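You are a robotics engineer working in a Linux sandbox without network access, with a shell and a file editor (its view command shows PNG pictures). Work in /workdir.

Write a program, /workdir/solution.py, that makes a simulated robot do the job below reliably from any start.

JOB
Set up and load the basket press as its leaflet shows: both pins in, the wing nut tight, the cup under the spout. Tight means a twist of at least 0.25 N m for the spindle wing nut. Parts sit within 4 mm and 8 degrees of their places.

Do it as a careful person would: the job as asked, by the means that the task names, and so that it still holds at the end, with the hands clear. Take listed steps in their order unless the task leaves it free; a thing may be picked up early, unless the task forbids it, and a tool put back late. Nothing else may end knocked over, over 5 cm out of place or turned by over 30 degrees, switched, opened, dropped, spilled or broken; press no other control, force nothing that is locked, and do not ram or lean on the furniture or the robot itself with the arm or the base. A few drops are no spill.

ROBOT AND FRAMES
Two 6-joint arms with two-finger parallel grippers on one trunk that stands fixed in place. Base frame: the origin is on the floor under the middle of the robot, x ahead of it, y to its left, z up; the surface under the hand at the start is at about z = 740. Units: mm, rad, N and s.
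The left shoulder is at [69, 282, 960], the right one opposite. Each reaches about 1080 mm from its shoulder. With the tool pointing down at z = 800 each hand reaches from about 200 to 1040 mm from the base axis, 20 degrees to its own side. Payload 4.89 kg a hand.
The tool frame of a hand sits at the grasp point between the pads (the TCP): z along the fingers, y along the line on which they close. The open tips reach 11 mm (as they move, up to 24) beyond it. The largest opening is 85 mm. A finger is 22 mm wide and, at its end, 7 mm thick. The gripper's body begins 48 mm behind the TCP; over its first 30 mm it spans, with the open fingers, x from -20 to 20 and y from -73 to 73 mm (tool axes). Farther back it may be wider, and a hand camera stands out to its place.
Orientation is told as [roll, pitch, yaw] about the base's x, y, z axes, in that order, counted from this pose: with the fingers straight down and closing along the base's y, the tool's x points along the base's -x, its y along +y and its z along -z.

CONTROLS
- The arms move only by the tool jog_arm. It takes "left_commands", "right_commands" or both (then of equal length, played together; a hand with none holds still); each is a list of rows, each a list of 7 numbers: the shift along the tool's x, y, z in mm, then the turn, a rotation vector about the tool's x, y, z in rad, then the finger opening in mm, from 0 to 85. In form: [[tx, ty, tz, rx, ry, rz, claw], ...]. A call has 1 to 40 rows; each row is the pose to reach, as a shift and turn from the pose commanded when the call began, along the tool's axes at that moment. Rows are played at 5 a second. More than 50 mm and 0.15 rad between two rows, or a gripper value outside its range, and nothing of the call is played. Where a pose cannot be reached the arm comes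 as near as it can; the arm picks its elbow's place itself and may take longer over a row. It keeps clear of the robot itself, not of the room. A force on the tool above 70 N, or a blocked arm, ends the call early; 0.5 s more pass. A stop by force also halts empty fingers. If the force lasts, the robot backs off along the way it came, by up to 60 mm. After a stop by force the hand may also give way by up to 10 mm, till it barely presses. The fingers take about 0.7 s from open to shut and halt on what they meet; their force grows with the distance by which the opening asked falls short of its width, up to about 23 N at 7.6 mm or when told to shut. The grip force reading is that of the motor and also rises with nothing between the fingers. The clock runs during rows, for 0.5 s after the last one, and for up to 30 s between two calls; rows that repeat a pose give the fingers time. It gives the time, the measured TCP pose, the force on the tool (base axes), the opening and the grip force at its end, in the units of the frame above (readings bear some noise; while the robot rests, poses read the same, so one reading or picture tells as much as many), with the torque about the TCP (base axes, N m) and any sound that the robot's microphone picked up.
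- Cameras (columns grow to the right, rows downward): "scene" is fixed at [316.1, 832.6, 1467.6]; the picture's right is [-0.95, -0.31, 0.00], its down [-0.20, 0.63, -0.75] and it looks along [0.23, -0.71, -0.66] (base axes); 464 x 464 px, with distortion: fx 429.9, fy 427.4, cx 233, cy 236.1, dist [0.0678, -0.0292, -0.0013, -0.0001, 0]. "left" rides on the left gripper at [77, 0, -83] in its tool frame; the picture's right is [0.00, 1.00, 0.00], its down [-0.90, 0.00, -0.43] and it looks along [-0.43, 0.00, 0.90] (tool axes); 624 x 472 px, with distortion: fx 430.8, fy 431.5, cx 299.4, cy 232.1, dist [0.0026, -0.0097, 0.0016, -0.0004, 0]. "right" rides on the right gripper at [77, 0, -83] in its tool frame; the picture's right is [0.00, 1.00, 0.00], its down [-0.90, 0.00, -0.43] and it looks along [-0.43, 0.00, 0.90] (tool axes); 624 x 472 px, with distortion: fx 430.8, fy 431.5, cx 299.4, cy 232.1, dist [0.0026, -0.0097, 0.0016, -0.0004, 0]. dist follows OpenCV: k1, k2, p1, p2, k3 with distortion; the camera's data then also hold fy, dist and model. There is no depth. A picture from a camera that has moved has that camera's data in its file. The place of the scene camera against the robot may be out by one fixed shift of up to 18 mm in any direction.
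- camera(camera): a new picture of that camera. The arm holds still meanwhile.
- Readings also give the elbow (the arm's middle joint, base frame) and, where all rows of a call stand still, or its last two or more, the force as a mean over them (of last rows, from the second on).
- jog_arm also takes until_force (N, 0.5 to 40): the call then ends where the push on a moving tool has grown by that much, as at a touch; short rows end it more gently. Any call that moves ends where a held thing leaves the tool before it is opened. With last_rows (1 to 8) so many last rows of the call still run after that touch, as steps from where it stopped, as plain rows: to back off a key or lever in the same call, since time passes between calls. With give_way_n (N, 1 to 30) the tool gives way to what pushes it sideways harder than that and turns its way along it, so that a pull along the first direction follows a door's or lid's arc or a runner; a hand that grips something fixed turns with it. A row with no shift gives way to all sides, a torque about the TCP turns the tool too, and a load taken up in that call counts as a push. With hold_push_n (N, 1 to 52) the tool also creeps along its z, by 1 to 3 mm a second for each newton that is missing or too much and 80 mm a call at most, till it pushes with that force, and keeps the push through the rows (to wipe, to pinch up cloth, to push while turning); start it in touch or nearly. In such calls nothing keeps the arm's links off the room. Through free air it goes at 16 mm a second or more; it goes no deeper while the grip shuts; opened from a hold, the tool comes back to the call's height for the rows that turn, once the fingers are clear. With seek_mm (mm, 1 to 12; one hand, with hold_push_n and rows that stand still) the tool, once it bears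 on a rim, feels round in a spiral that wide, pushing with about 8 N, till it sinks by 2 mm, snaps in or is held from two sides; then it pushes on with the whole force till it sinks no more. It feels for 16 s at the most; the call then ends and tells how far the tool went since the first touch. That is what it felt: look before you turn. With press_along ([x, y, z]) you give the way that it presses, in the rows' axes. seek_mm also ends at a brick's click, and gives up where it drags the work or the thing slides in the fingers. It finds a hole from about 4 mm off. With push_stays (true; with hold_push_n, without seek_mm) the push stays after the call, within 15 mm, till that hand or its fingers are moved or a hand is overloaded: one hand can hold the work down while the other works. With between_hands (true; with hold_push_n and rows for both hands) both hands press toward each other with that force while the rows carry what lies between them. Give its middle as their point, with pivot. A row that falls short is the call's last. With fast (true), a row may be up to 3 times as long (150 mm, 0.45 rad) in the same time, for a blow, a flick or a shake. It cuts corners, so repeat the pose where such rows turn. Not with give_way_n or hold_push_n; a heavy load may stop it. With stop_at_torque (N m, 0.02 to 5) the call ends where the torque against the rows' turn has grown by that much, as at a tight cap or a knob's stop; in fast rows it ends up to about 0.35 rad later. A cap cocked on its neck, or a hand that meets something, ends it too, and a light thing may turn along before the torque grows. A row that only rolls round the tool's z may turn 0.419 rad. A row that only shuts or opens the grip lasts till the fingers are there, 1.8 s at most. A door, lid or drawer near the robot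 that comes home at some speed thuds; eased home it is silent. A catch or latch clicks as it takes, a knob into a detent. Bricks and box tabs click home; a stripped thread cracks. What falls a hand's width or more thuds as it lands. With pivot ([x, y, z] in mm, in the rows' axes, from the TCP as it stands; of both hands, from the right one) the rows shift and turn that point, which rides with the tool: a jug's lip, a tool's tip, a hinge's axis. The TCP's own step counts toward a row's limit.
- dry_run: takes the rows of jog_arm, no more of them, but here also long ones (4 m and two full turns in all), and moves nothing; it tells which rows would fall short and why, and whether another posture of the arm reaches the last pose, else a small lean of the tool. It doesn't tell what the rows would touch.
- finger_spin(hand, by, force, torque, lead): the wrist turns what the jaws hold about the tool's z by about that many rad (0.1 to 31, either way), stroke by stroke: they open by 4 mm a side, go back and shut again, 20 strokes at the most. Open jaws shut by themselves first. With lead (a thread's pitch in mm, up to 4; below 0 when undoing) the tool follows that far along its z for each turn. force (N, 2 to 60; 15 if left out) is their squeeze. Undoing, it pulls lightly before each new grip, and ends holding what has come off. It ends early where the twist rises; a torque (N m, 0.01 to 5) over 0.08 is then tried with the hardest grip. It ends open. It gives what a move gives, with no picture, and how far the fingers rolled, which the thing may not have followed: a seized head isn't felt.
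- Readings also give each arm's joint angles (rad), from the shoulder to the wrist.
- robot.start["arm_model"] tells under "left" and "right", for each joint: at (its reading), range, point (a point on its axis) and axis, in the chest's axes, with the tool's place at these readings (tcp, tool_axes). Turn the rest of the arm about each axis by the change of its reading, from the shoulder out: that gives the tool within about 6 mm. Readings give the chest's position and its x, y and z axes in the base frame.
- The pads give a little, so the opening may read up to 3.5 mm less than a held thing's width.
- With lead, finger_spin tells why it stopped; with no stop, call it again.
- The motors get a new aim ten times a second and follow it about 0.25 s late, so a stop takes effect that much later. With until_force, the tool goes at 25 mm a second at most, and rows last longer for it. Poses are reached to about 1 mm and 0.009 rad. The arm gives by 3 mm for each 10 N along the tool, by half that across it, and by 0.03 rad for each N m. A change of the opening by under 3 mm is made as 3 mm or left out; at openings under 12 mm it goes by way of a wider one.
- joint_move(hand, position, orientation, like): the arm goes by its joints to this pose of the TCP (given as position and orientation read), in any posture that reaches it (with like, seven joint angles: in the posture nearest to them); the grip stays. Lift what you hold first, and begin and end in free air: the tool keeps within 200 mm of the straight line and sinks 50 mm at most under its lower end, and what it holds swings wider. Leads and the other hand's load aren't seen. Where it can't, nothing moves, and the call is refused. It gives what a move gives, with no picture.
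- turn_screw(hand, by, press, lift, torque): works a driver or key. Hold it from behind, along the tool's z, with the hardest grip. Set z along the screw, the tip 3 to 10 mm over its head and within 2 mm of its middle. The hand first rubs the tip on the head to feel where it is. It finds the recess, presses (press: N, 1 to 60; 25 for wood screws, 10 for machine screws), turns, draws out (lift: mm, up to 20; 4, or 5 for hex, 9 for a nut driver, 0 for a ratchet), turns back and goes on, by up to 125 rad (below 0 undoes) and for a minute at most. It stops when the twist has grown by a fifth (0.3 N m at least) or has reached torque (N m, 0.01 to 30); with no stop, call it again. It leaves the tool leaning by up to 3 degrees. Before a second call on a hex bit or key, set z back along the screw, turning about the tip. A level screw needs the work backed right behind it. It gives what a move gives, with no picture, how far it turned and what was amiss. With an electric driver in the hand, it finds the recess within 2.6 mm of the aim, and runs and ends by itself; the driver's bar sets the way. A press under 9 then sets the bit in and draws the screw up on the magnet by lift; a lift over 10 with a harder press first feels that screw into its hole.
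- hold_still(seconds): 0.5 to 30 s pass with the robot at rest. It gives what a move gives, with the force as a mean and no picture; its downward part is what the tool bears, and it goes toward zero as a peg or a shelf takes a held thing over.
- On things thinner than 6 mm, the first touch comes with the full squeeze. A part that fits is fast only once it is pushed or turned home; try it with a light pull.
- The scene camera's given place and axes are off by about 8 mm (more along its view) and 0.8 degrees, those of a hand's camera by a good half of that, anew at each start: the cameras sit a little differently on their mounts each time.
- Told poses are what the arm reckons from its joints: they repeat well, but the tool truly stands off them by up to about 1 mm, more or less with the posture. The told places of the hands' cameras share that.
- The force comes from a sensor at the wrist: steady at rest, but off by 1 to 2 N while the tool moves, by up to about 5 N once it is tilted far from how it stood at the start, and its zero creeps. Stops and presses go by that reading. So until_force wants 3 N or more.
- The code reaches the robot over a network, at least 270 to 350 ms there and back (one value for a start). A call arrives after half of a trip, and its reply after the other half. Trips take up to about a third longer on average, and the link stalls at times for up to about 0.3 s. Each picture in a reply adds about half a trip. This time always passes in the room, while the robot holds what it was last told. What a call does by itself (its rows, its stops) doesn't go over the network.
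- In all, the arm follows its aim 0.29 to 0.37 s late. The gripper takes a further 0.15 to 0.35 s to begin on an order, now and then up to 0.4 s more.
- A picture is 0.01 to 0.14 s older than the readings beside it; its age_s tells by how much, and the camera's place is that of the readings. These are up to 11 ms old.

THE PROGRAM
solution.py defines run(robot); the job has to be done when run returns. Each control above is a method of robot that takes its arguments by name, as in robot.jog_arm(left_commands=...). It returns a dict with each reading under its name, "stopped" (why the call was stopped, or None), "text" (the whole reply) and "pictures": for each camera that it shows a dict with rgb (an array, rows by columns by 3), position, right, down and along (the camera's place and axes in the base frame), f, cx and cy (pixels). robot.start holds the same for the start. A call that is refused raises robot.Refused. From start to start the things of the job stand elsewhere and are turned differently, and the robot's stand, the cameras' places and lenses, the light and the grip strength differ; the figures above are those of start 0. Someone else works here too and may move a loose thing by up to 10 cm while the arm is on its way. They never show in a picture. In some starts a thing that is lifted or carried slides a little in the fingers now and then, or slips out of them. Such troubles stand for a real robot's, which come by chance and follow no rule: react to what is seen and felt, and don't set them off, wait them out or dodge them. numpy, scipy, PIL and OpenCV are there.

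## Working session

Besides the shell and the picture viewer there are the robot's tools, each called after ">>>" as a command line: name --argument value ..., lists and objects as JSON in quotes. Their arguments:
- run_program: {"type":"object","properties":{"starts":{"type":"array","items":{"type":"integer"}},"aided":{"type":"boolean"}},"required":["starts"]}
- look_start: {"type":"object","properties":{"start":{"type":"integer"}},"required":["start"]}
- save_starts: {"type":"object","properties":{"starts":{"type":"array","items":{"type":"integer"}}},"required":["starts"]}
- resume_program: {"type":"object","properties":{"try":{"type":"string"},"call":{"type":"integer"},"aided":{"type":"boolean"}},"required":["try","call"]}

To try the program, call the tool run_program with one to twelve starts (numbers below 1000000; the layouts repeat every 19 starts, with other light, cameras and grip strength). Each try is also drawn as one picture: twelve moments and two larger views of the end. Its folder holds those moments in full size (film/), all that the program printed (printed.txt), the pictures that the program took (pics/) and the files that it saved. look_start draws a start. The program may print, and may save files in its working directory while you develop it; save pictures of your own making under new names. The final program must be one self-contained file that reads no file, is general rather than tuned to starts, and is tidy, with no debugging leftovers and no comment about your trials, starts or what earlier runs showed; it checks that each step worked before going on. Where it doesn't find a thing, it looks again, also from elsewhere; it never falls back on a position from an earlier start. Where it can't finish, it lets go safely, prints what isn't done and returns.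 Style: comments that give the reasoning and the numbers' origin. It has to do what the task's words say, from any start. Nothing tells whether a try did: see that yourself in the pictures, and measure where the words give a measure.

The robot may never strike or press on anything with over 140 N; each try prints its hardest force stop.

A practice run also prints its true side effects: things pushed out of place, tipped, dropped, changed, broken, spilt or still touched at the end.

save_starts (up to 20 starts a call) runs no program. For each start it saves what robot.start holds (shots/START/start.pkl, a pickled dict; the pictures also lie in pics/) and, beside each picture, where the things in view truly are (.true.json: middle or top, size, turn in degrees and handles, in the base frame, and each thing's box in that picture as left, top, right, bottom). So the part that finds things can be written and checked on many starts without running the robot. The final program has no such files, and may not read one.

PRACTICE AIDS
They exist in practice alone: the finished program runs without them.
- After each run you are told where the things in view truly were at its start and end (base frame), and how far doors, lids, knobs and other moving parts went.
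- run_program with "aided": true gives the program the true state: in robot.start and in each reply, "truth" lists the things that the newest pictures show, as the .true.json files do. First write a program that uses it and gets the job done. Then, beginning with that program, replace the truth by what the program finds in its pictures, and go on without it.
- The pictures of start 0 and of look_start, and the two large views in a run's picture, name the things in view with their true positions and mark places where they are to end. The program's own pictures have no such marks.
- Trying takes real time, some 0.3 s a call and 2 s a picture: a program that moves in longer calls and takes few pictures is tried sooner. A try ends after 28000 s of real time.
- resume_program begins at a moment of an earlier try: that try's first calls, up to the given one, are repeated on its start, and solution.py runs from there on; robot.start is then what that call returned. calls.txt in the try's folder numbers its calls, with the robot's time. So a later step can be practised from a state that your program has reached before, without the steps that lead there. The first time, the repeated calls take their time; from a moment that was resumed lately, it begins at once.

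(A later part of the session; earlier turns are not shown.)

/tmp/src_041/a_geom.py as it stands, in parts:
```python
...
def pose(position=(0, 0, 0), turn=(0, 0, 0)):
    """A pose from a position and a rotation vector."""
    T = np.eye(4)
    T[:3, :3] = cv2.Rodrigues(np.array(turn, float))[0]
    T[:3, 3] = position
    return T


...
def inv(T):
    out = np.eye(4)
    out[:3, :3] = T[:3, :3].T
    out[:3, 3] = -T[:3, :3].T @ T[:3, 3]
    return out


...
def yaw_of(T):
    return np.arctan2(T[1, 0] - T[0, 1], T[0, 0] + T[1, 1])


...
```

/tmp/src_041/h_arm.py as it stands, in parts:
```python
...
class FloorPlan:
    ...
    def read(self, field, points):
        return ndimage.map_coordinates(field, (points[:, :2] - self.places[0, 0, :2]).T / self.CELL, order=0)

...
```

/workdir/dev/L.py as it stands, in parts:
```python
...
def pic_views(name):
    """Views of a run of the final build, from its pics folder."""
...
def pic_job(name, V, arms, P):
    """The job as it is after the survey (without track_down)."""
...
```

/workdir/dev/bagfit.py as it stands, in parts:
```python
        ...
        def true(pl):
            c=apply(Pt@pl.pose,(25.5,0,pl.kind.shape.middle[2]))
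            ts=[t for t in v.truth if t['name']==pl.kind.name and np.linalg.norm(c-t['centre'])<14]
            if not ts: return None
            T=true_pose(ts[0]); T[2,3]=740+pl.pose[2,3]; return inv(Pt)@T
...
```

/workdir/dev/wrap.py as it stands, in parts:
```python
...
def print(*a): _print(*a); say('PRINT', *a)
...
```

```bash
cd /workdir; cat src/k_job.py
```

```text
# --------------------------------------------------------------------------------------
# The job: take each part, bring it to its place, and see that it sits there.
# --------------------------------------------------------------------------------------
class Wrench:
    """A hand that works the nut from straight above, holding its hub between the wings."""
    PITCH = 2.0
    CLEAR = 68.0  # this opening passes round the wings
    TWIST = 0.6  # N m: the 0.25 that is asked for, and twice the reading's chatter on top

    def __init__(self, arm, nut):
        self.arm, self.nut, self.hold = arm, nut, GRASPS[WING_NUT][0].tool
        self.level, self.roll = NUT_LEVEL, 0.0  # the nut's height, and the wrist's last joint
        # The highest level from which the hand can come; far out, the elbow gets straight below the usual hover.
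        self.top = max(filter(self.has_room, NUT_LEVEL + np.arange(HOVER, 20, -10)), default=None)

    def tool_at(self, level, roll):
        arm = self.arm
        for turn in (0, np.pi):
            joints = arm.kinematics.solve(arm.world.press.pose @ flat(z=level, yaw=turn) @ self.hold)
            if joints is not None:
                return arm.kinematics.tool(np.r_[joints[:5], -arm.outward * roll])
        raise Trouble("the wing nut is out of reach")

    def has_room(self, top):
        """Whether the hand can turn freely on the nut, and at a level above it."""
        try:
            return all(self.arm.room(self.tool_at(height, roll), self.CLEAR, [self.nut]) > 1
                       for height in (top, NUT_LEVEL) for roll in np.arange(-1.6, 2.9, 0.4))
        except Trouble:
            return False

    def rolled(self, end):
        """Rolls from the present one to end; a row that only rolls may take 0.419 rad."""
        return np.linspace(self.roll, end, int(abs(end - self.roll) / 0.4) + 2)[1:]

    def stroke(self):
        """Up to half a turn with the nut; tells whether the twist rose."""
        def level(roll):
            return max(self.level - (roll - self.roll) * self.PITCH / (2 * np.pi), NUT_LEVEL)

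        arm = self.arm
        arm.grip(0)
        stopped = arm.send([self.tool_at(level(roll), roll) for roll in self.rolled(np.pi / 2)], stop_at_torque=0.12)
        reached = -arm.outward * arm.joints[5] if stopped else np.pi / 2
        self.level, self.roll = level(reached), reached
        return bool(stopped)

    def pull_tight(self):
        """Turn on in small steps, each held still for a steady reading; tells whether it got tight.

        The hub slips in the pads till the wings bear on the fingers, some 0.45 rad on.
        """
        arm, twists = self.arm, [0.0]
        while self.roll < 2.85 and min(twists[-2:]) < self.TWIST:
            self.roll += 0.05 if twists[-1] > self.TWIST / 2 else 0.1
            arm.send([self.tool_at(self.level, self.roll)] * 4)
            twists.append(arm.torque[2])
        arm.grip(WIDE)
        arm.send([arm.aim] * 3)
        return min(twists[-2:]) - arm.torque[2] > 0.8 * self.TWIST

    def screw_down(self, seen):
        """Work the nut from where it is seen, in the press's frame; tells whether it got tight."""
        arm, press = self.arm, self.arm.world.press.pose
        self.level = max(seen[2, 3], NUT_LEVEL)
        self.roll = wrap(yaw_of(inv(self.tool_at(self.level, 0)) @ press @ seen @ self.hold), np.pi)
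        arm.line(self.tool_at(min(self.level + 40, self.top), self.roll), opening=self.CLEAR)
        tight = False
        if not arm.line(self.tool_at(self.level, self.roll), step=5, until_force=6):
            for _ in range(int(2 * (self.level - NUT_LEVEL) / self.PITCH) + 5):
                if self.stroke():
                    tight = self.pull_tight()
                    break
                arm.grip(self.CLEAR)
                arm.send([self.tool_at(self.level, roll) for roll in self.rolled(-np.pi / 2)])
                self.roll = -np.pi / 2
        arm.line(self.tool_at(self.top, self.roll), step=12)
        self.nut.pose = press @ flat(z=self.level)
        return tight


class Job(Bench):
    def __init__(self, robot):
        super().__init__(robot)
        self.places = leaflet()
        self.homes = {}  # where the easels stood that have been slid aside

    # ---- taking and laying down
    def choose(self, place):
        """The move that brings a thing to a place or nearer to it: (method, thing, details)."""
        loose = [thing for thing in self.world.things if thing.kind is place.kind and thing.place in (None, place)]
        if not loose:
            self.search(place.kind)
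            return self.choose(place)
        plans = [Plans(self.arms, thing, place, self.free_spots(thing, thing.kind.rest))
                 for thing in [thing for thing in loose if thing.place] or loose]
        least, move = np.inf, None
        for way, method, bound in ((Plans.direct, self.bring, 5), (Plans.way_round, self.move_over, np.inf),
                                   (Plans.hand_over, self.pass_over, np.inf), (Plans.drag, self.drag, np.inf),
                                   (Plans.make_way, self.make_way, np.inf)):
            for plan in plans:
                cost, details = way(plan)
                if cost < least:
                    least, move = cost, (method, plan.thing, details)
            if least < bound:
                return move
        raise Surprise(plans[0].thing.middle, f"no grasp was found for the {place.kind.name}")

    def approach(self, arm, thing, tool):
        """Hover behind a tool pose, and see where the thing truly lies."""
        hover, views = tool @ flat(z=-HOVER), []
        if thing.kind is BASKET_PIN or slant_of(hover @ arm.mount) > 0.7 or not thing.kind.upright(thing.pose):
            views = self.look_round(arm, thing.middle, 190, 1, (-0.15, 0.2), hover)
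        self.park(arm.other)
        arm.travel(hover, WIDE)
        views.append(arm.look())
        before = thing.pose
        if thing.place:
            self.measure(thing.place, views)
        else:
            self.see_again(thing, views)
        if gap(before, thing.pose)[1] > 0.6:
            raise Trouble(f"the {thing.kind.name} lies otherwise than it seemed")

    def close_on(self, arm, thing, grasp):
        """From behind a grasp, go in and close the fingers."""
        tool = thing.pose @ grasp.tool
        arm.line(tool @ flat(z=-50), step=12, opening=grasp.opening)
        if arm.line(tool, step=5, until_force=6) and gap(arm.tool, tool)[0] > 2.5:
            arm.line(tool @ flat(z=-HOVER))
            raise Surprise(thing.middle, f"the fingers met something on the way to the {thing.kind.name}")
        arm.grip(0)
        if not -5 < arm.opening - grasp.width < (8 if thing.kind is MASH_BAG else 4):  # a bag bulges
            arm.grip(grasp.opening)
            arm.line(tool @ flat(z=-HOVER))
            raise Surprise(thing.middle, f"the {thing.kind.name} is not between the pads")
        arm.held, arm.hold, arm.grasp = thing, inv(arm.tool) @ thing.pose, grasp

    def take(self, arm, thing, grasp):
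        """Look at a thing once more, grasp it and lift it."""
        self.world.failed.append(grasp)
        self.approach(arm, thing, thing.pose @ grasp.tool)
        if taking_cost(arm, thing, grasp) == np.inf:
            raise Trouble(f"the {thing.kind.name} needs another grasp")
        self.close_on(arm, thing, grasp)
        self.world.failed.pop()
        height = 90
        if thing.place:
            height = max(height, self.world.table + thing.place.above - thing.pose[2, 3])
            arm.line(shifted(arm.aim, self.world.press.pose[:3, :3] @ thing.place.entry + UP), step=3)
            thing.place.thing = thing.place = None
        arm.rise(3, 8, 16, *np.linspace(28, height, int(height / 17)))
        self.see_hold(arm)

    def see_hold(self, arm):
        """Take a picture and fit the held thing in it; returns the view.

        Its distance from the camera hardly shows and is kept as it was. If it is seen to have
        slid or swung between the pads, it has gone the way that its weight pulls it.
        """
        thing, view = arm.held, arm.look()
        pads = arm.tool @ flat(z=tip_reach(arm.opening) - 8)
        sight = unit(pads[:3, 3] - view.eye)

        def fitted(way, spread):
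            x, _, z = way @ pads[:3, :3]
            return fit(thing.shape, thing.pose, [view], spread, axes=pads @ pose(turn=(0, np.arctan2(x, z), 0)))

        if thing.kind is HALF_MOON:  # with one pad on its round side, a board can swivel by 0.2 rad
            poses, supports = zip(*(fit(BOARD, thing.pose @ flat(yaw=turn), [view], (2, 2, 3, 0.03, 0.03, 0.04))
                                    for turn in (0, -0.1, 0.1, -0.2, 0.2)))
            T = poses[np.argmax(supports)]
            if abs(yaw_of(inv(thing.pose) @ T)) > 0.05:
                thing.pose = T
        still = fitted(sight, (0.8, 0.8, 0.05, 0.015, 0.03, 0.02))
        slid = fitted(-UP, (0.6, 0.8, 6, 0.03, 0.25, 0.05))
        shown = abs((apply(slid[0], thing.shape.middle) - thing.middle) @ np.cross(sight, pads[:3, 1]))
        gain = slid[1] - still[1] - 0.15 * (thing.kind is MASH_BAG)  # its lumps always let a freer fit do better
        changed = shown > 1.8 and gain > -0.03 or gap(slid[0], still[0])[1] > 0.05 and gain > 0.08
        least = SEEN * (0.7 if thing.kind is WING_NUT else 1)  # the fingers cover the nut's hub
        T, support = slid if changed or still[1] < least else still
        if support < least:
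            raise Trouble(f"the {thing.kind.name} does not lie in the fingers as it should")
        arm.hold, thing.pose = inv(arm.tool) @ T, T
        return view

    def best_target(self, arm, targets, place=None):
        """The target to which the held thing is best brought, as it lies in the fingers now."""
        grasp = copy.copy(arm.grasp)
        grasp.tool = inv(arm.hold)
        with self.world.lenient(2.0):
            target = cheapest((0.002 * rank, T, functools.partial(giving_cost, arm, arm.held, grasp, T, place))
                              for rank, T in enumerate(targets))[1]
        if target is None:
            raise Trouble(f"the {arm.held.kind.name} cannot be set down as it is held")
        return target

    def touch_down(self, arm, tool, force=4):
        """Lower the held thing till it stands; returns how much higher than planned that was."""
        arm.line(shifted(tool, -4 * UP), step=2, until_force=force)
        return arm.tool[2, 3] - tool[2, 3]

    def let_go(self, arm, height=60):
        arm.held = None
        arm.grip(arm.grasp.release)
        arm.rise(4, 10, *np.linspace(20, height, int(height / 25) + 1))

    def lay_down(self, arm, target):
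        """Set the held thing down on the table."""
        thing = arm.held
        self.park(arm.other)
        arm.travel(shifted(target, 80 * UP) @ inv(arm.hold))
        with contextlib.suppress(Trouble):  # if it cannot be seen, the touch tells the height
            self.see_hold(arm)
        if not arm.line(shifted(target, 12 * UP) @ inv(arm.hold), step=5, until_force=6):
            self.touch_down(arm, target @ inv(arm.hold))
        self.let_go(arm)
        thing.pose = target

    def put_aside(self, arm):
        """Stand the held thing on bare table, or else lay it down there as the hand has it."""
        thing = arm.held
        try:
            target = self.best_target(arm, self.free_spots(thing, thing.kind.rest))
        except Trouble:
            rest = TOOL_DOWN @ arm.hold
            lowest = min(apply(rest, thing.shape.corners)[:, 2].min(), -tip_reach(arm.opening) - 2)
            self.lay_down(arm, self.best_target(arm, self.free_spots(thing, shifted(rest, -lowest * UP))))
            raise Lost(thing, f"the {thing.kind.name} could not be stood upright") from None
        self.lay_down(arm, target)

    # ---- moves that make a thing easier to take
    def move_over(self, thing, arm, grasp, spot):
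        self.take(arm, thing, grasp)
        self.lay_down(arm, self.best_target(arm, [spot]))

    def pass_over(self, thing, giver, first, second, meeting):
        """Take a fallen thing, and pass it to the other hand, which stands it on the table."""
        taker = giver.other
        self.take(giver, thing, first)
        giver.travel(meeting @ inv(giver.hold))
        with contextlib.suppress(Trouble):  # the second camera gives another chance
            self.see_hold(giver)
        taker.travel(thing.pose @ second.tool @ flat(z=-HOVER), WIDE)
        T, support = fit(thing.shape, thing.pose, [giver.look(), taker.look()], (2, 2, 2, 0.05, 0.05, 0.05))
        if support < SEEN:
            raise Trouble(f"the {thing.kind.name} is not seen between the hands")
        giver.hold, thing.pose = inv(giver.tool) @ T, T
        self.close_on(taker, thing, second)
        giver.held = None
        giver.grip(first.opening)
        giver.line(giver.aim @ flat(z=-60), step=10)
        self.put_aside(taker)

    def slide(self, arm, thing, tool, motion):
        """From above, put the shut fingertips on a thing and slide it through a level motion.

        Pressing with 6 N, their rubber holds better than the thing's underside does.
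        """
        arm.travel(shifted(tool, 70 * UP), 0)
        if arm.line(shifted(tool, -5 * UP), step=4, until_force=4) and arm.tool[2, 3] < tool[2, 3] + 8:
            start, end = arm.aim, motion @ arm.aim
            rows = steps(start, end, max(0.7, gap(start, end)[0] / 30))
            arm.send([start] * 3 + rows + rows[-1:] * 3, hold_push_n=6, press_along=arm.downward())
            thing.pose = shifted(motion @ thing.pose, (arm.tool - end)[:3, 3] * (1, 1, 0))
        arm.rise(3, 8, 20, 45, 70)

    def drag(self, thing, arm, touch, motion):
        self.approach(arm, thing, thing.pose @ touch)
        self.slide(arm, thing, thing.pose @ touch, motion)
        if not thing.kind.upright(thing.pose):  # it may lie quite otherwise now
            self.world.things.remove(thing)
        self.review(thing.middle)

    def slide_easel(self, easel, goal):
        """Pinch an easel's top edge and slide it to a pose, then see where it stands."""
        hold = easel_hold(self.arms, easel, goal)
        if hold is None:
            raise Trouble("the easel is out of reach")
        (arm, grasp), start = hold, easel.pose
        self.park(arm.other)
        arm.travel(start @ grasp.tool @ flat(z=-55), grasp.opening)
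        if not arm.line(start @ grasp.tool, step=5, until_force=6):
            arm.grip(0)
            if arm.line(shifted(goal @ grasp.tool, 2 * UP), step=4, until_force=6):  # a loose one needs 1 N
                self.world.fixed.append(easel)
            arm.grip(grasp.opening)
            foot = arm.tool @ inv(EASEL_REST @ grasp.tool)
            easel.pose = flat(*foot[:2, 3], self.world.table, yaw_of(foot)) @ EASEL_REST
        arm.line(arm.aim @ flat(z=-HOVER), step=10)
        views = self.look_round(arm, apply(easel.pose, (151, 275, 0)), 280, 2)
        easel.pose = max((fit(EASEL, T, views, (5, 5, 0.01, 1e-5, 1e-5, 0.04)) for T in (easel.pose, start)),
                         key=lambda pair: pair[1])[0]

    def make_way(self, thing, easel, goal):
        print(f"An easel keeps the arms from the {thing.kind.name}; it is slid aside till the job is over.")
        self.homes.setdefault(easel, easel.pose)
        self.slide_easel(easel, goal)

    # ---- setting in
    def set_in(self, arm, place, target):
        """Bring the held thing to its place and let go of it there; returns the tool's pose there."""
        world, thing = self.world, arm.held
        targets = sorted((world.press.pose @ variant for variant in place.variants), key=lambda T: gap(T, target)[1])
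        variant = inv(world.press.pose) @ self.best_target(arm, targets, place)

        def tool_at(press, height, entry=1):
            T = release_pose(world, place, press @ shifted(variant, entry * place.entry), arm.hold, arm.grasp.width)
            return shifted(T, height * UP) @ inv(arm.hold)

        def line_up(height):
            views = [self.see_hold(arm)]
            press = self.see_press(views)
            if place.kind is BASKET_PIN:
                if gap(arm.hold, inv(arm.grasp.tool))[1] > 0.15:  # one camera no longer tells where its point is
                    raise Trouble("the pin has swung in the fingers")
                for half in self.places[:2]:
                    with contextlib.suppress(Lost):
                        self.measure(half, views)
            self.best_target(arm, [world.press.pose @ variant], place)
            arm.line(tool_at(press, height), step=10)
            return press

        bottom = apply(tool_at(world.press.pose, 0) @ arm.hold, thing.shape.points)[:, 2].min() - world.table
        above, near = place.above - bottom, max(0.0, place.mouth + 6 - bottom)
        arm.travel(tool_at(world.press.pose, above))
        for _ in range(3):
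            try:
                if not arm.line(tool_at(line_up(above), near), step=5, until_force=6):
                    press = line_up(near)
                    if self.seat(arm, place, tool_at(press, 0), tool_at(press, 0, 0)):
                        break
            except Trouble:
                if arm.held:
                    arm.line(shifted(arm.aim, (tool_at(world.press.pose, above) - arm.aim)[2, 3] * UP), step=15)
                raise
            deep = thing.pose[2, 3] < world.table + RIM - 3
            arm.line(shifted(arm.aim, (tool_at(world.press.pose, 0) - arm.aim)[:3, 3] * (1, 1, 0) + 2 * UP), step=3)
            arm.line(tool_at(world.press.pose, above), step=15)
            if place.drop:  # stopped at the rim it has met the wall, and farther down its twin
                variant = variant @ flat(x=1.0 if deep else -0.8)
        else:
            raise Surprise(world.press.middle, f"the {place.name} does not go into its place")
        if place.thread:
            self.start_thread(arm)
        tool, thing.place, place.thing = arm.aim, place, thing
        self.let_go(arm, max(60, world.table + place.above + 22 - arm.tool[2, 3]))
        if not place.thread:
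            thing.pose = world.press.pose @ variant
        return tool

    def seat(self, arm, place, beside, tool):
        """The last few mm; tells whether the held thing got to its place."""
        if place.drop:
            return not arm.line(tool, step=3, until_force=5)
        if place.entry.any():
            if arm.line(shifted(beside, 4 * UP), step=2, until_force=5):
                return False
            arm.line(shifted(tool, 4 * UP), step=2, until_force=5)
            tool = shifted(tool, (arm.aim - tool)[:3, 3] * (1, 1, 0))
        if place.kind is BASKET_PIN:
            return self.thread_pin(arm, tool)
        return self.touch_down(arm, tool, 7 if place.mouth == SPINDLE_TOP else 4) < 4.5

    def thread_pin(self, arm, tool):
        """Lower the held pin through both lugs into the post; tells whether it went in.

        The point goes into each lug's hole where that is seen, and draws the lug along to the next.
        """
        post, path = (tool @ arm.hold)[:3, 3], []
        for half, depths in ((self.places[1], (-4, 6)), (self.places[0], (6, 13.5))):
            holes = apply(half.thing.pose, [(0, -POST_Y, 0), (0, POST_Y, 0)])
            aside = min((holes - post) * (1, 1, 0), key=np.linalg.norm)
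            path += [shifted(tool, aside + (PIN_SHAFT - depth) * UP) for depth in depths]
        path = [arm.aim, *path, shifted(tool, (PIN_SHAFT - 13.5) * UP), shifted(tool, -8 * UP)]
        rows = [T for A, B in zip(path, path[1:]) for T in steps(A, B, 1.5)]
        # The post begins 15 mm down. A pin that is 5 mm into it finds the rest of its way alone;
        # one that meets nothing at all has missed the lugs.
        return bool(arm.send(rows, until_force=7)) and arm.tool[2, 3] - tool[2, 3] < PIN_SHAFT - 20

    def measure(self, place, views):
        """Fit the part in a place against the press; returns its pose in the press's frame."""
        world, thing = self.world, place.thing
        press = self.see_press(views)
        guesses = [thing.pose]
        if place.thread:  # the nut's wings may point anywhere
            guesses = [thing.pose @ flat(yaw=turn) for turn in np.arange(10) * np.pi / 10]
        if place.drop:  # it has fallen anyhow, and shadows in the basket can pass for its outline
            guesses = [thing.pose @ flat(x, yaw=turn) for x in (-1.5, 1.5) for turn in (-0.05, 0, 0.05)]
        close, wide = (max((fit(thing.shape, T, views, spread, world.bulk([thing])) for T in guesses),
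                           key=lambda pair: pair[1])
                       for spread in ((1.5, 1.5, 0.5, 0.005, 0.005, 0.04), (4, 4, 4, 0.08, 0.08, 0.15)))
        T, support = wide if wide[1] > close[1] + (0.2 if place.drop else 0.05) else close
        if support < SEEN or place.kind is BASKET_PIN and not shows_brass(T, views):
            raise Lost(thing, f"the {place.name} is not seen in its place")
        thing.pose = world.press.pose @ inv(press) @ T
        return inv(press) @ T

    def sits(self, place, views):
        """Whether a part sits well in its place; a doubt is settled by views from other sides."""
        # The job allows 4 mm and 0.14 rad. The halves have to be closer, for the lugs to meet.
        limits = (2.5, 0.03) if place.kind in HALVES else (4.0, 0.12) if place.drop else (3.0, 0.1)
        with contextlib.suppress(Lost):
            if np.less(place.error(self.measure(place, views)), limits).all():
                return True
        views = views + self.look_at(place.thing.middle, 230, 2)
        return np.less(place.error(self.measure(place, views)), limits).all()

    # ---- the wing nut
    def start_thread(self, arm):
        """Turn the held nut onto the first thread under a light push, so that it stays."""
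        axis = self.world.press.pose
        turns = [axis @ flat(yaw=-turn) @ inv(axis) @ arm.aim for turn in np.linspace(0, FIRST_TURN, 12)[1:]]
        arm.send(turns, hold_push_n=4, press_along=arm.downward())

    def tighten(self, place):
        """Run the nut down and pull it tight; returns views of it."""
        nut = place.thing
        wrenches = [Wrench(arm, nut) for arm in sorted(self.arms, key=lambda arm: gap(arm.tool, nut.pose)[0])]
        wrench = max((wrench for wrench in wrenches if wrench.top), key=lambda wrench: wrench.top, default=None)
        if wrench is None:
            raise Stuck("there is no room to turn the wing nut")
        tight = False
        for _ in range(4):
            views = self.visit(wrench.arm, wrench.tool_at(wrench.top, 0))
            if tight:
                return views
            seen = self.measure(place, views)
            if np.hypot(*seen[:2, 3]) > 3.5 or tilt_of(seen) > 0.12:
                raise Trouble("the wing nut is not square on the spindle")
            tight = wrench.screw_down(seen)
        raise Stuck("the wing nut does not come tight")

    # ---- the bags and the boards, which have to be dropped
    def aim_beside_twin(self, place, again):
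        """Aim a bag or board 1 mm clear of the spindle, and 3 mm clear of its twin as that lies."""
        outward, turn = 1.0, 0.0
        for twin in self.places:
            if twin.kind is place.kind and twin.thing and twin is not place:
                if again:  # the twin may be what was in the way
                    with contextlib.suppress(Lost):
                        self.measure(twin, self.look_at(twin.thing.middle, 230, 2))
                        self.settle(twin)
                off = inv(self.world.press.pose @ twin.pose) @ twin.thing.pose
                # Right in their places the two leave 2 mm between them, and 3.4 mm to the wall.
                outward, turn = np.clip(1 - off[0, 3], 1, 2), np.clip(yaw_of(off), -0.06, 0.06)
        place.variants = [place.pose @ flat(x=12, yaw=turn) @ flat(x=outward - 12)]

    def settle(self, place):
        """Slide and turn a dropped part to within about half of what the job allows."""
        thing, goal = place.thing, self.world.press.pose @ place.pose
        for tries in range(6):
            miss, turn = (apply(goal, thing.shape.middle) - thing.middle)[:2], yaw_of(inv(thing.pose) @ goal)
            if np.linalg.norm(miss) < 2.2 and abs(turn) < 0.08 or tries >= 3 and place.done:
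                return
            # It turns about the spindle, the better the farther out it is pushed. Pushed inward at one end, a
            # board turns without jamming on the wall; a bag would tip. A shift is best made in the middle.
            options, top = [], thing.shape.corners[thing.shape.corners[:, 2] == thing.shape.high[2]]
            ends = [(0.0, 10 * abs(turn))]
            if thing.kind is HALF_MOON:
                ends.append((np.sign(turn), 0.4 * np.linalg.norm((goal - thing.pose)[:2, 3])))
            for reach, (bearing, cost) in itertools.product(np.linspace(30, top[:, 0].max() - 6, 3), ends):
                spot, end = (apply(T, reach * level(bearing) + thing.shape.high[2] * UP) for T in (thing.pose, goal))
                way = (end - spot) * (1, 1, 0)
                motion = shifted(about(spot, turn * UP), way + 1.5 * unit(way))  # arm and rubber give by 1.5 mm
                options += [(cost + 2 * (50 - reach) * abs(turn) + strain(arm, T) + 2 * slant_of(T), (arm, T, motion),
                             functools.partial(touching_cost, arm, thing, T, [motion]))
                            for T in fingertips([spot]) for arm in self.arms]
            touch = cheapest(options)[1]
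            if touch is None:
                return
            arm, tool, motion = touch
            self.park(arm.other)
            start = thing.pose
            self.slide(arm, thing, tool, motion)
            thing.pose = between(start, thing.pose, 0.5)  # it may have followed or not
            place.done = self.sits(place, self.look_round(arm, thing.middle, 230, 1, (-0.2, 0.2)))

    # ---- the whole
    def bring(self, thing, arm, grasp, target, place):
        self.take(arm, thing, grasp)
        if place.kind is HALF_MOON:  # held off its middle, a board lands 1 mm toward the fingers
            place.variants = [T @ flat(y=-np.sign(grasp.tool[1, 3])) for T in place.variants]
        self.world.failed.append(grasp)
        tool = self.set_in(arm, place, target)
        self.world.failed.pop()
        if not place.thread:
            views = self.visit(arm, tool @ flat(z=-HOVER - 20)) or self.look_at(thing.middle, 230, 1)
            place.done = self.sits(place, views)

    def attempt(self, place, again):
        """One try at a step of the leaflet; tells whether the step is over."""
        stays = place.drop or place.thread  # such a part cannot be taken out again
        for thing in self.world.things:
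            loose = thing.kind is place.kind and not (thing.place or place.thing)
            if loose and np.less(place.error(inv(self.world.press.pose) @ thing.pose), (20, 0.5)).all():
                thing.place, place.thing = place, thing  # it has fallen into its place
                place.done = self.sits(place, self.look_at(thing.middle, 230, 2)) and not place.thread
        if not (place.done or stays and place.thing):
            if place.drop:
                self.aim_beside_twin(place, again)
            method, thing, details = self.choose(place)
            method(thing, *details)
        if place.drop and place.thing:
            self.settle(place)
        if place.thread and place.thing:
            place.done = self.sits(place, self.tighten(place))
        return place.done or stays and place.thing

    def fill(self, place):
        """Do a step of the leaflet, and try it anew as long as something goes amiss."""
        doubts = []  # points round which the table may have changed
        self.world.failed.clear()
        for tries in range(20):
            try:
                for arm in self.arms:
                    if arm.held:
                        self.put_aside(arm)
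                while doubts:
                    self.review(doubts.pop())
                if self.attempt(place, tries > 0):
                    return
            except Trouble as trouble:
                print(f"{place.name}: {trouble}")
                if isinstance(trouble, Surprise):
                    doubts.append(trouble.point)
                if isinstance(trouble, Lost):
                    self.world.things.remove(trouble.thing)
                    if trouble.thing.place:
                        trouble.thing.place.thing, trouble.thing.place.done = None, False
        raise Stuck(f"the {place.name} did not get into its place")

    def withdraw(self):
        """Set down what is still held, put the easels back, and take both hands away."""
        for arm in self.arms:
            with contextlib.suppress(Trouble):
                if arm.held:
                    self.put_aside(arm)
        for easel, home in 3 * list(self.homes.items()):
            with contextlib.suppress(Trouble):
                if gap(easel.pose, home)[0] > 12 and not any(arm.held for arm in self.arms):
                    self.slide_easel(easel, home)
        for arm in self.arms:
            with contextlib.suppress(Trouble):
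                self.park(arm)


def run(robot):
    job = Job(robot)
    try:
        job.survey()
        for place in job.places:
            job.fill(place)
    except (Stuck, Trouble, robot.Refused) as reason:
        print(f"Stopped: {reason}")
    job.withdraw()
    undone = [place.name for place in job.places if not place.done]
    print("Not done: " + ", ".join(undone) if undone else "The press is set up and loaded.")
```

```bash
cd /workdir; cat src/j_bench.py
```

```text
# --------------------------------------------------------------------------------------
# Knowing the table: a survey with both hand cameras, and a fresh look before each grasp.
# --------------------------------------------------------------------------------------
AREA = np.array([(170, -700), (1200, 700)])  # all that the arms can reach of the table
SURROUNDS = AREA + ((0, -300), (100, 300))  # an easel that stands here may still reach into that
STOCK = {SILVER_HALF: 1, BLACK_HALF: 1, MASH_BAG: 2, HALF_MOON: 2, THRUST_PLATE: 1, WING_NUT: 1,
         MUST_CUP: 1, BASKET_PIN: 2, PIN_HOLDER: 1, PRESS_BLOCK: 2}
SEEN = 0.3  # the least support of a fit to a part that is looked at closely


class Bench:
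    """The two arms, and what they know of the table."""

    def __init__(self, robot):
        self.world = World(TABLE)
        self.arms = [Arm(robot, side, self.world) for side in ("left", "right")]
        self.arms[0].other, self.arms[1].other = self.arms[::-1]
        self.old_views, self.old_poses = [], {}  # the survey's views, and where they show each part

    def park(self, arm):
        if not arm.held and gap(arm.tool, arm.aside)[0] > 20:
            arm.travel(arm.aside, WIDE)

    def visit(self, arm, T):
        """The view from a tool pose, in a list that is empty if the arm cannot get there."""
        try:
            self.park(arm.other)
            arm.travel(T, WIDE)
        except Trouble:
            return []
        return [arm.look()]

    def sweep_table(self, shift=0.0):
        """Views of the whole table from above; the hand turns between them, for the calibration."""
        views = []
        for arm in self.arms:
            # From 490 mm a picture spans 700 by 540 mm, so each point is in several of them.
            for x, y, heading, slant in ((400, 450, 0.2, 0), (420, 130, -0.9, 0), (670, 110, 0.6, 0.1),
                                         (950, 120, -0.5, 0.5), (900, 450, 0.1, 0.4), (640, 520, 1.2, 0.2)):
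                target = (x + shift, arm.outward * (y - shift), self.world.table)
                views += self.visit(arm, arm.aimed(target, 490, arm.outward * heading + shift / 100, slant))
        return views

    def look_round(self, arm, target, distance, count, slants=(-0.5, -0.15, 0.2, 0.55), start=None, screens=()):
        """Views of a point from as different sides as the arm can reach, beginning near the pose start.

        They look past the easels, and past the (shape, pose) pairs in screens.
        """
        def apart(A, B):
            return np.dot(gap(A @ arm.mount, B @ arm.mount), (1, 60))

        start = arm.tool if start is None else start
        screens = [*screens, *self.world.easels()]
        options = [arm.aimed(target, distance, heading, slant)
                   for heading in np.arange(12) * np.pi / 6 for slant in slants]
        options = [T for T in options if arm.room(T, WIDE) > 20 and not any(
            shape.hides(apply(inv(U), [target]), (inv(U) @ T @ arm.mount)[:3, 3])[0] for shape, U in screens)]
        views, visited = [], []
        while options and len(views) < count:
            ranks = [-min(apart(T, U) for U in visited) if visited else apart(T, start) for T in options]
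            visited.append(options.pop(int(np.argmin(ranks))))
            views += self.visit(arm, visited[-1])
        return views

    def look_at(self, target, distance, count, screens=()):
        """Views of a point by the nearer arm; while they are too few, by the other one and from higher up."""
        views, arms = [], sorted(self.arms, key=lambda arm: np.linalg.norm(target - arm.kinematics.base))
        for farther, arm in itertools.product((0, 70, 140), arms):
            if len(views) < count:
                views += self.look_round(arm, target, distance + farther, count - len(views), screens=screens)
        return views

    def survey(self):
        """Find the press, set the cameras right on it, then find the easels and the parts."""
        world, views = self.world, []
        for shift in (0, 90, -70):
            views += self.sweep_table(shift)
            if not views:
                continue
            learn_wood(views, world.table)
            guesses = Chart(views, *AREA, world.table).matches(THE_PRESS, THE_PRESS.rests[0])[:1]
            if guesses:
                press = fit(PRESS, guesses[0], views, (5, 5, 0.01, 1e-5, 1e-5, 0.04))[0]
                press, support = calibrate(press, views, (6, 3, 1.5))
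                if support > 0.5:
                    break
        else:
            raise Trouble("the press was not found")
        world.press = Thing(PRESS, press)
        world.things = [world.press]
        while len(world.things) < 5:
            T = Chart(views, *SURROUNDS, world.table, world.bulk([world.press])).easel()
            if T is None:
                break
            world.things.append(Thing(EASEL, T, margin=3.0))
        with self.wary():
            for arm in self.arms[::-1]:  # only close views tell a camera's shift from its turn
                views += self.look_round(arm, apply(press, (-30, 0, 70)), 235, 5)
        world.press.pose = calibrate(press, views, (4, 2, 1, 0))[0]
        world.table = world.press.pose[2, 3]
        chart = Chart(views, *AREA, world.table, world.easels())
        for kind in STOCK:
            finds = chart.find(kind, world.bulk(), kind.rests[:1])[:STOCK[kind]]
            world.things += [Thing(kind.shape, T, kind) for quality, T in finds if quality > kind.bar]
        world.floor_plan = FloorPlan(Chart(views, *SURROUNDS, world.table, world.easels()), world.things)
        with self.wary():
            self.track_down(views)
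        self.old_views, self.old_poses = views, {thing: thing.pose for thing in world.things if thing.kind}

    @contextlib.contextmanager
    def wary(self):
        """Keep the arms over the tallest loose part, as long as it is unsure what lies where."""
        self.world.unseen = HALF_HEIGHT + 10
        try:
            yield
        finally:
            self.world.unseen = 0.0

    def missing(self, kind):
        return STOCK[kind] - sum(thing.kind is kind for thing in self.world.things)

    def examine(self, kind, lead, views, bar):
        """Add the part that close views show near a pose, however it lies, if there is one."""
        world, point = self.world, apply(lead, kind.shape.middle)
        if close := self.look_at(point, 200 + kind.shape.radius, 3, world.bulk()):
            views = [view for view in views if view.shows(point[None], world.easels())[0]][:5]
            quality, T = Hunt(kind, views + close, world.table, world.bulk()).identify(lead, close)
            if quality > bar and (kind is not BASKET_PIN or shows_brass(T, close)):
                world.things.append(Thing(kind.shape, world.raised(kind.shape, right_way_up(kind, T, close)), kind))

    def track_down(self, views):
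        """Look closely at what has the outline of a missing part that lies on the table."""
        world = self.world
        chart = Chart(views, *AREA, world.table, world.bulk())  # it may lie where most views are blocked
        for kind in filter(self.missing, STOCK):
            for quality, T in chart.find(kind, world.bulk(), kind.rests, 6)[:3]:
                if self.missing(kind) and quality > 0.5 * kind.bar:
                    self.examine(kind, T, [], 0.9 * kind.bar)

    def revisit(self, olds):
        """Take some of the survey's views again; returns pairs of the new and the old one."""
        return [(view, old) for old in sorted(olds, key=self.old_views.index)
                for arm in self.arms if arm.lens is old.lens
                for view in self.visit(arm, old.pose @ inv(arm.mount @ arm.lens.offset))]

    def take_stock(self, pairs, least):
        """See whether the loose things are still there, and look closely at what is new since the survey."""
        world, views = self.world, [view for view, old in pairs]
        for thing in [thing for thing in world.things if thing.kind and not thing.place]:
            if sum(view.shows(thing.middle[None], world.bulk([thing]))[0] for view in views) > 1:
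                try:
                    self.see_again(thing, views)
                except Lost:
                    world.things.remove(thing)
        gone = [(thing.shape, T) for thing, T in self.old_poses.items()
                if thing not in world.things or gap(thing.pose, T)[0] > 5]
        for view, old in pairs:
            view.news = changes(view, old, world.table, gone)
        for kind in filter(self.missing, STOCK):
            for lead in itertools.islice(Hunt(kind, views, world.table, world.bulk()).leads(least), 4):
                self.examine(kind, lead, views, 0.75 * kind.bar)  # what is new is hardly a look-alike
                if not self.missing(kind):
                    break

    def review(self, point):
        """Look round a point, where something may have been moved or have fallen, and if need be everywhere."""
        round_it = np.vstack([ring(radius, self.world.table) for radius in (40, 150)]) + point * (1, 1, 0)
        olds = sorted(self.old_views, key=lambda old: -old.shows(round_it, self.world.easels()).sum())
        pairs = []
        with self.wary():
            for some, least in ((olds[:5], 0.2), (olds[5:], 0.12)):  # faint leads wait till all is seen
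                pairs += self.revisit(some)
                self.take_stock(pairs, least)
                if not any(map(self.missing, STOCK)):
                    return
            if pairs:
                self.track_down([view for view, old in pairs])

    def search(self, kind):
        """Look over the whole table from new places for a loose part of a kind."""
        for shift in (60, -50):
            with self.wary():
                if views := self.sweep_table(shift):
                    self.track_down(views)
            if any(thing.kind is kind and not thing.place for thing in self.world.things):
                return
        raise Stuck(f"a {kind.name} was not found")

    def see_again(self, thing, views):
        """Fit a loose thing anew."""
        kind, world = thing.kind, self.world
        axes, spread = flat(*thing.middle, yaw_of(thing.pose @ inv(kind.rest))), [3, 3, 0.1, 1e-5, 1e-5, 0.08]
        # Only two views tell how a fallen part leans, and whether a pin lies with one end raised.
        if len(views) > 1 and not kind.upright(thing.pose):
            spread[2:] = 1, 0.06, 0.06, 0.1
        elif len(views) > 1 and kind is BASKET_PIN:
            spread[2:] = 1, 1e-5, 0.08, 0.1
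        guesses = [thing.pose]
        if kind is BASKET_PIN:  # one wide search may end on the gleam or the shadow that run along it
            guesses, spread[1] = [shifted(thing.pose, y * axes[:3, 1]) for y in range(-6, 7, 2)], 0.7
        poses, supports = zip(*(fit(thing.shape, T, views, spread, world.bulk([thing]), axes) for T in guesses))
        likenesses = kind.likeness(poses, views, [view.open_pixels() for view in views])
        best = np.argmax(supports * likenesses ** 0.5)
        if supports[best] * likenesses[best] ** 0.15 < SEEN:
            raise Lost(thing, f"the {kind.name} is not where it had been")
        thing.pose = world.raised(thing.shape, right_way_up(kind, poses[best], views))

    def see_press(self, views):
        """The press as these views have it: this takes out what the arm is off by in this posture."""
        press = self.world.press
        T, support = fit(PRESS, press.pose, views, (0.4, 0.4, 0.2, 1e-5, 1e-5, 0.001), self.world.bulk([press]))
        return T if support > 0.4 else press.pose

    def free_spots(self, thing, rest):
        """Poses on bare table in which a thing can be laid down: a few roomy ones, then many tighter ones."""
        world, centred = self.world, shifted(rest, -apply(rest, thing.shape.middle) * (1, 1, 0))
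        reach = np.linalg.norm(apply(centred, thing.shape.corners)[:, :2], axis=1).max()
        middle, spots = np.array([520, 0, world.table]), []  # both arms reach well here
        for stride, fingers, room, count in ((10, 40, 35, 12), (6, 28, 15, 100)):
            places = world.floor_plan.places[::stride, ::stride].reshape(-1, 3)
            places = places[world.floor_plan.bare_room(places) > max(reach, fingers)]
            ranks = np.linalg.norm(places - middle, axis=1) + 0.3 * np.linalg.norm(places - thing.middle, axis=1)
            clear = (place for place in places[np.argsort(ranks)]
                     if world.clearance(np.array([(*place + 20 * UP, reach)]), [thing]) > room)
            spots += itertools.islice(clear, count)
        return [flat(*spot, yaw) @ centred for spot in spots for yaw in np.arange(8) * np.pi / 4]
```

View /workdir/runs/041_start138/film.png

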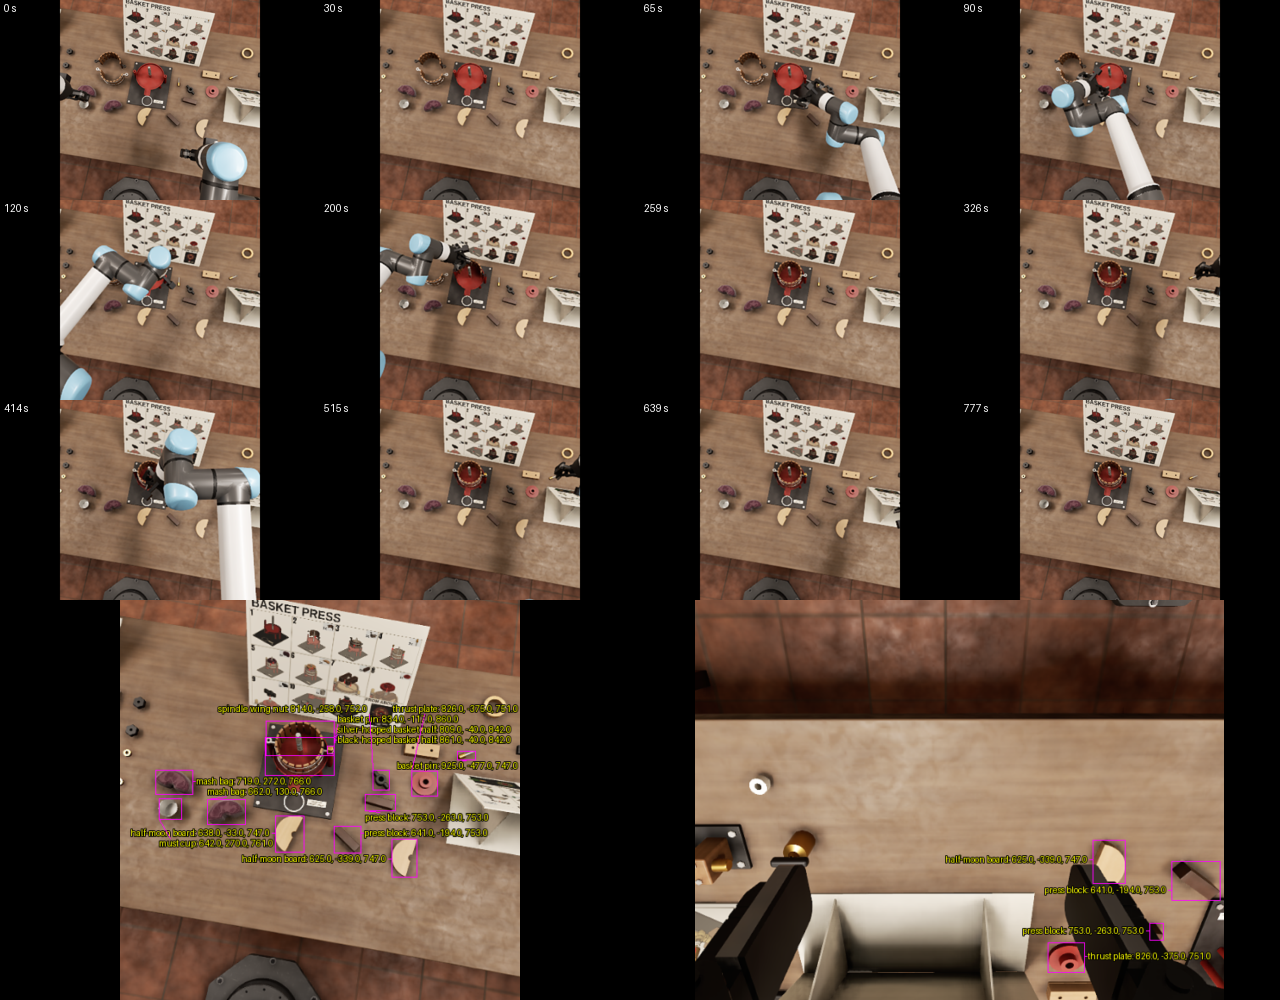

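```bash
cd /workdir; cat > dev/t138.py <<'E'
exec(open('/workdir/dev/L.py').read())
name='041_start138'
t=time.time()
V,arms,P,s=pic_views(name); print(len(V),s,time.time()-t)
job=pic_job(name,V,arms,P); w=job.world
for th in w.things: print(th.kind.name if th.kind else ('press' if th is w.press else 'easel'), th.middle, np.degrees(yaw_of(th.pose if not th.kind else th.pose@inv(th.kind.rest))))
pickle.dump(([(th.kind.name if th.kind else ('press' if th is w.press else 'easel'),th.pose) for th in w.things],w.floor_plan),open('/tmp/w138.pkl','wb'))
for f in glob.glob('/workdir/shots/138/pics/*.true.json'):
    for t in json.load(open(f))['things']:
        if 'pin' in t['name'] or 'leaflet' in t['name']: print(t['name'],t['centre'],t['yaw'])
E
python dev/t138.py; sed -n 1,400p src/g_body.py
```

```text
133 (0.7784617412710081, 0.7785828209712765) 12.395983934402466
press [808.3  -39.98 838.28] -0.05321635515600617
easel [1062.12  -81.85  872.63] -2.2062232591955495
easel [ 770.52 -659.93  872.63] 179.96035608908016
silver-hooped half [804.4  161.12 775.93] 178.55571431614914
black-hooped half [901.99 182.02 775.93] -0.8626416752221948
mash bag [719.86 272.68 766.13] -9.264492243203152
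mash bag [662.65 130.63 766.13] 27.52077622892766
half-moon board [638.98 -32.87 747.13] 72.79036458407407
half-moon board [ 624.77 -338.67  747.13] 78.87232766895055
thrust plate [ 825.42 -374.57  751.13] -0.5098856631726106
wing nut [ 814.4  -258.25  751.53] 47.811668434056955
cup [642.58 269.84 760.88] -0.824486092333875
pin [ 924.52 -477.02  747.03] 123.29180518638023
pin [ 851.91 -190.47  747.03] -170.64550254510846
pin block [ 914.19 -355.15  751.13] 89.8671055890246
press block [ 641.19 -193.02  752.83] 53.997958805444654
press block [ 752.69 -262.98  752.83] 82.25318727519951
basket pin [925.0, -477.0, 747.0] -149.0
basket pin [851.0, -191.0, 747.0] -82.0
spindle wing nut [814.0, -258.0, 752.0] -132.0
basket pin [925.0, -477.0, 747.0] -149.0
basket pin [851.0, -191.0, 747.0] -82.0
spindle wing nut [814.0, -258.0, 752.0] -132.0
basket pin [925.0, -477.0, 747.0] -149.0
basket pin [851.0, -191.0, 747.0] -82.0
spindle wing nut [814.0, -258.0, 752.0] -132.0
# --------------------------------------------------------------------------------------
# The robot's body: gripper outline (measured from pictures of one hand) and arm geometry.
# --------------------------------------------------------------------------------------
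WIDE = 85.0
FINGER = Shape(Solid(box(-11.5, 11.5, 0, 7.5), -38, 0.5, edges=""),
               Solid(box(-11.5, 11.5, 7, 14), -38, -5, edges=""),
               Solid(box(-16, 16, -2, 34), -58, -34, edges=""))


def tip_reach(opening):
    """How far the fingertips stand past the TCP: they swing on a 57 mm link, from 11 to 24.7."""
    return np.sqrt(57.15 ** 2 - (opening / 2 - 5.2) ** 2) - 32.4


def finger_poses(opening):
    return [flat(yaw=turn) @ pose((0, opening / 2, tip_reach(opening))) for turn in (0, np.pi)]


def beads(a, b, radius, spacing=None):
    """Balls (x, y, z, radius) that fill the rod from a to b."""
    a, b = np.array(a, float), np.array(b, float)
    count = int(np.linalg.norm(b - a) / (spacing or 0.7 * radius)) + 2
    return np.c_[np.linspace(a, b, count), np.full(count, float(radius))]


@functools.lru_cache(maxsize=None)
def gripper_balls(opening):
    """The gripper as balls in the tool's frame; the radii hold a margin, none at the pads."""
    y, tip = opening / 2, tip_reach(opening)
    knuckle = (66 - 0.08 * (WIDE - opening), -88 + 0.27 * (WIDE - opening))
    side = [beads((x, y + dy, tip), (x, y + dy, tip - 37), 0, 5)
            for x in (-11, -5.5, 0, 5.5, 11) for dy in (0, 7)]
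    side += [beads((x, y + 13, tip - 7), (x, y + 13, tip - 37), 0.5, 6) for x in (-8, 0, 8)]
    for x in (-1, 1):
        side += [beads((7 * x, y + 7, tip - 44), (7 * x, y + 25, tip - 48), 8.5),
                 beads((7 * x, y + 25, tip - 48), (7 * x, *knuckle), 8.5),
                 beads((8 * x, y + 7, tip - 44), (13 * x, 13, -77), 8.5)]
    side += [beads((0, 6, -66), (0, 26, -84), 19)]
    side = np.vstack(side)
    return np.vstack([side, side * (1, -1, 1, 1), beads((0, 0, -125), (0, 0, -200), 44),
                      beads((-36, 0, -100), (-36, 0, -110), 26), beads((45, 0, -118), (82, 0, -100), 22)])


class Kinematics:
    """A six-joint arm with an offset wrist, in the posture it starts in (elbow up)."""

    def __init__(self, model, chest, outward):
        points = apply(chest, model["point"])
        self.base, self.outward = points[0], outward
        self.limits = np.array(model["range"], float)[[0, 1, 3, 4, 5, 6]]
        self.shoulder_in = np.linalg.norm(points[1] - points[0])
        self.wrist_in = np.linalg.norm(points[5] - points[4])
        self.forearm = np.linalg.norm(points[4] - points[3])
        across = unit(points[0] - points[1])
        self.elbow_in = (points[0] - points[3]) @ across
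        self.upper_arm = np.linalg.norm(np.cross(points[3] - points[1], across))
        axis = chest[:3, :3] @ np.array(model["axis"][5], float)
        tcp = apply(chest, model["tcp"])
        self.wrist_link = abs((points[6] - points[5]) @ axis)
        self.tool_length = np.linalg.norm(np.cross(tcp - points[5], axis))

    def _frame(self, heading):
        return np.array([np.cos(heading), np.sin(heading), 0]), np.array([-np.sin(heading), np.cos(heading), 0])

    def solve(self, T, slack=0.05):
        """Joint angles for a tool pose, or None if it lies out of reach or near a joint's end."""
        axis = T[:3, 2]
        wrist = T[:3, 3] - self.tool_length * axis - self.base
        offset, distance = self.elbow_in + self.wrist_in, np.hypot(wrist[0], wrist[1])
        if distance < 1.5 * offset:
            return None
        heading = np.arctan2(wrist[1], wrist[0]) + self.outward * np.arcsin(offset / distance)
        ahead, left = self._frame(heading)
        swing = np.arccos(np.clip(-self.outward * axis @ left, -1, 1))
        # Pointing inward the wrist is singular; folded outward, the hand meets the forearm at 2.6.
        if not 0.4 + slack < swing < 2.45 - slack:
            return None
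        link = unit(np.cross(axis, left))
        forward, rise = (wrist - self.wrist_link * link) @ ahead, (wrist - self.wrist_link * link)[2]
        excess = forward ** 2 + rise ** 2 - self.upper_arm ** 2 - self.forearm ** 2
        bend = excess / (2 * self.upper_arm * self.forearm)  # the law of cosines
        if not -1 < bend < np.cos(0.2 + slack):  # an arm almost straight follows badly
            return None
        elbow = np.arccos(bend)
        shoulder = np.arctan2(forward, rise) - np.arctan2(self.forearm * np.sin(elbow),
                                                          self.upper_arm + self.forearm * bend)
        pitch = np.arctan2(-link[2], link @ ahead)
        roll = np.arctan2(np.cross(-link, T[:3, 0]) @ axis, -link @ T[:3, 0])
        joints = np.array([-self.outward * heading, shoulder, elbow, shoulder + elbow - pitch, swing,
                           -self.outward * roll])
        inside = (joints > self.limits[:, 0] + slack) & (joints < self.limits[:, 1] - slack)
        return joints if inside.all() else None

    def chain(self, joints):
        """Elbow, the three wrist points, the sideways direction and the tool's pose."""
        ahead, left = self._frame(-self.outward * joints[0])
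        inward = -self.outward * left
        shoulder, fore, pitch = joints[1], joints[1] + joints[2], joints[1] + joints[2] - joints[3]
        elbow = self.base + self.elbow_in * inward + self.upper_arm * (np.sin(shoulder) * ahead + np.cos(shoulder) * UP)
        first = elbow + self.forearm * (np.sin(fore) * ahead + np.cos(fore) * UP)
        second = first + self.wrist_in * inward
        link = np.cos(pitch) * ahead - np.sin(pitch) * UP
        third = second + self.wrist_link * link
        axis = np.sin(joints[4]) * np.cross(left, link) + np.cos(joints[4]) * inward
        T = np.eye(4)
        T[:3] = np.c_[-link, np.cross(link, axis), axis, third + self.tool_length * axis]
        return elbow, first, second, third, inward, T @ flat(yaw=-self.outward * joints[5])

    def tool(self, joints):
        return self.chain(joints)[-1]

    def screws(self, joints):
        """How each joint shifts and turns the hand, per rad: one column a joint, in the base frame."""
        back = inv(self.tool(joints))
        return np.transpose([twist_of(self.tool(joints + step) @ back) for step in 1e-4 * np.eye(6)]) / 1e-4

    def balls(self, joints):
        """The wrist and the links before it as balls, a few mm thicker than they are."""
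        elbow, first, second, third, inward, T = self.chain(joints)
        link, axis, fore = unit(third - second), T[:3, 2], unit(first - elbow)
        upper, shoulder = elbow + (self.shoulder_in - self.elbow_in) * inward, self.base + self.shoulder_in * inward
        wrist = [beads(first, second, 50), beads(second - 20 * link, third, 50),
                 beads(third - 20 * axis, third + 40 * axis, 48)]
        links = [beads(elbow, first, 54, spacing=15), np.array([(*first - 20 * inward, 49), (*first + 30 * fore, 45)]),
                 beads(elbow, upper + 10 * inward, 67, spacing=25), beads(upper, shoulder, 66, spacing=30),
                 beads(shoulder, self.base, 75), beads(self.base, self.base - 160 * UP, 80)]
        return np.vstack(wrist), np.vstack(links)
```

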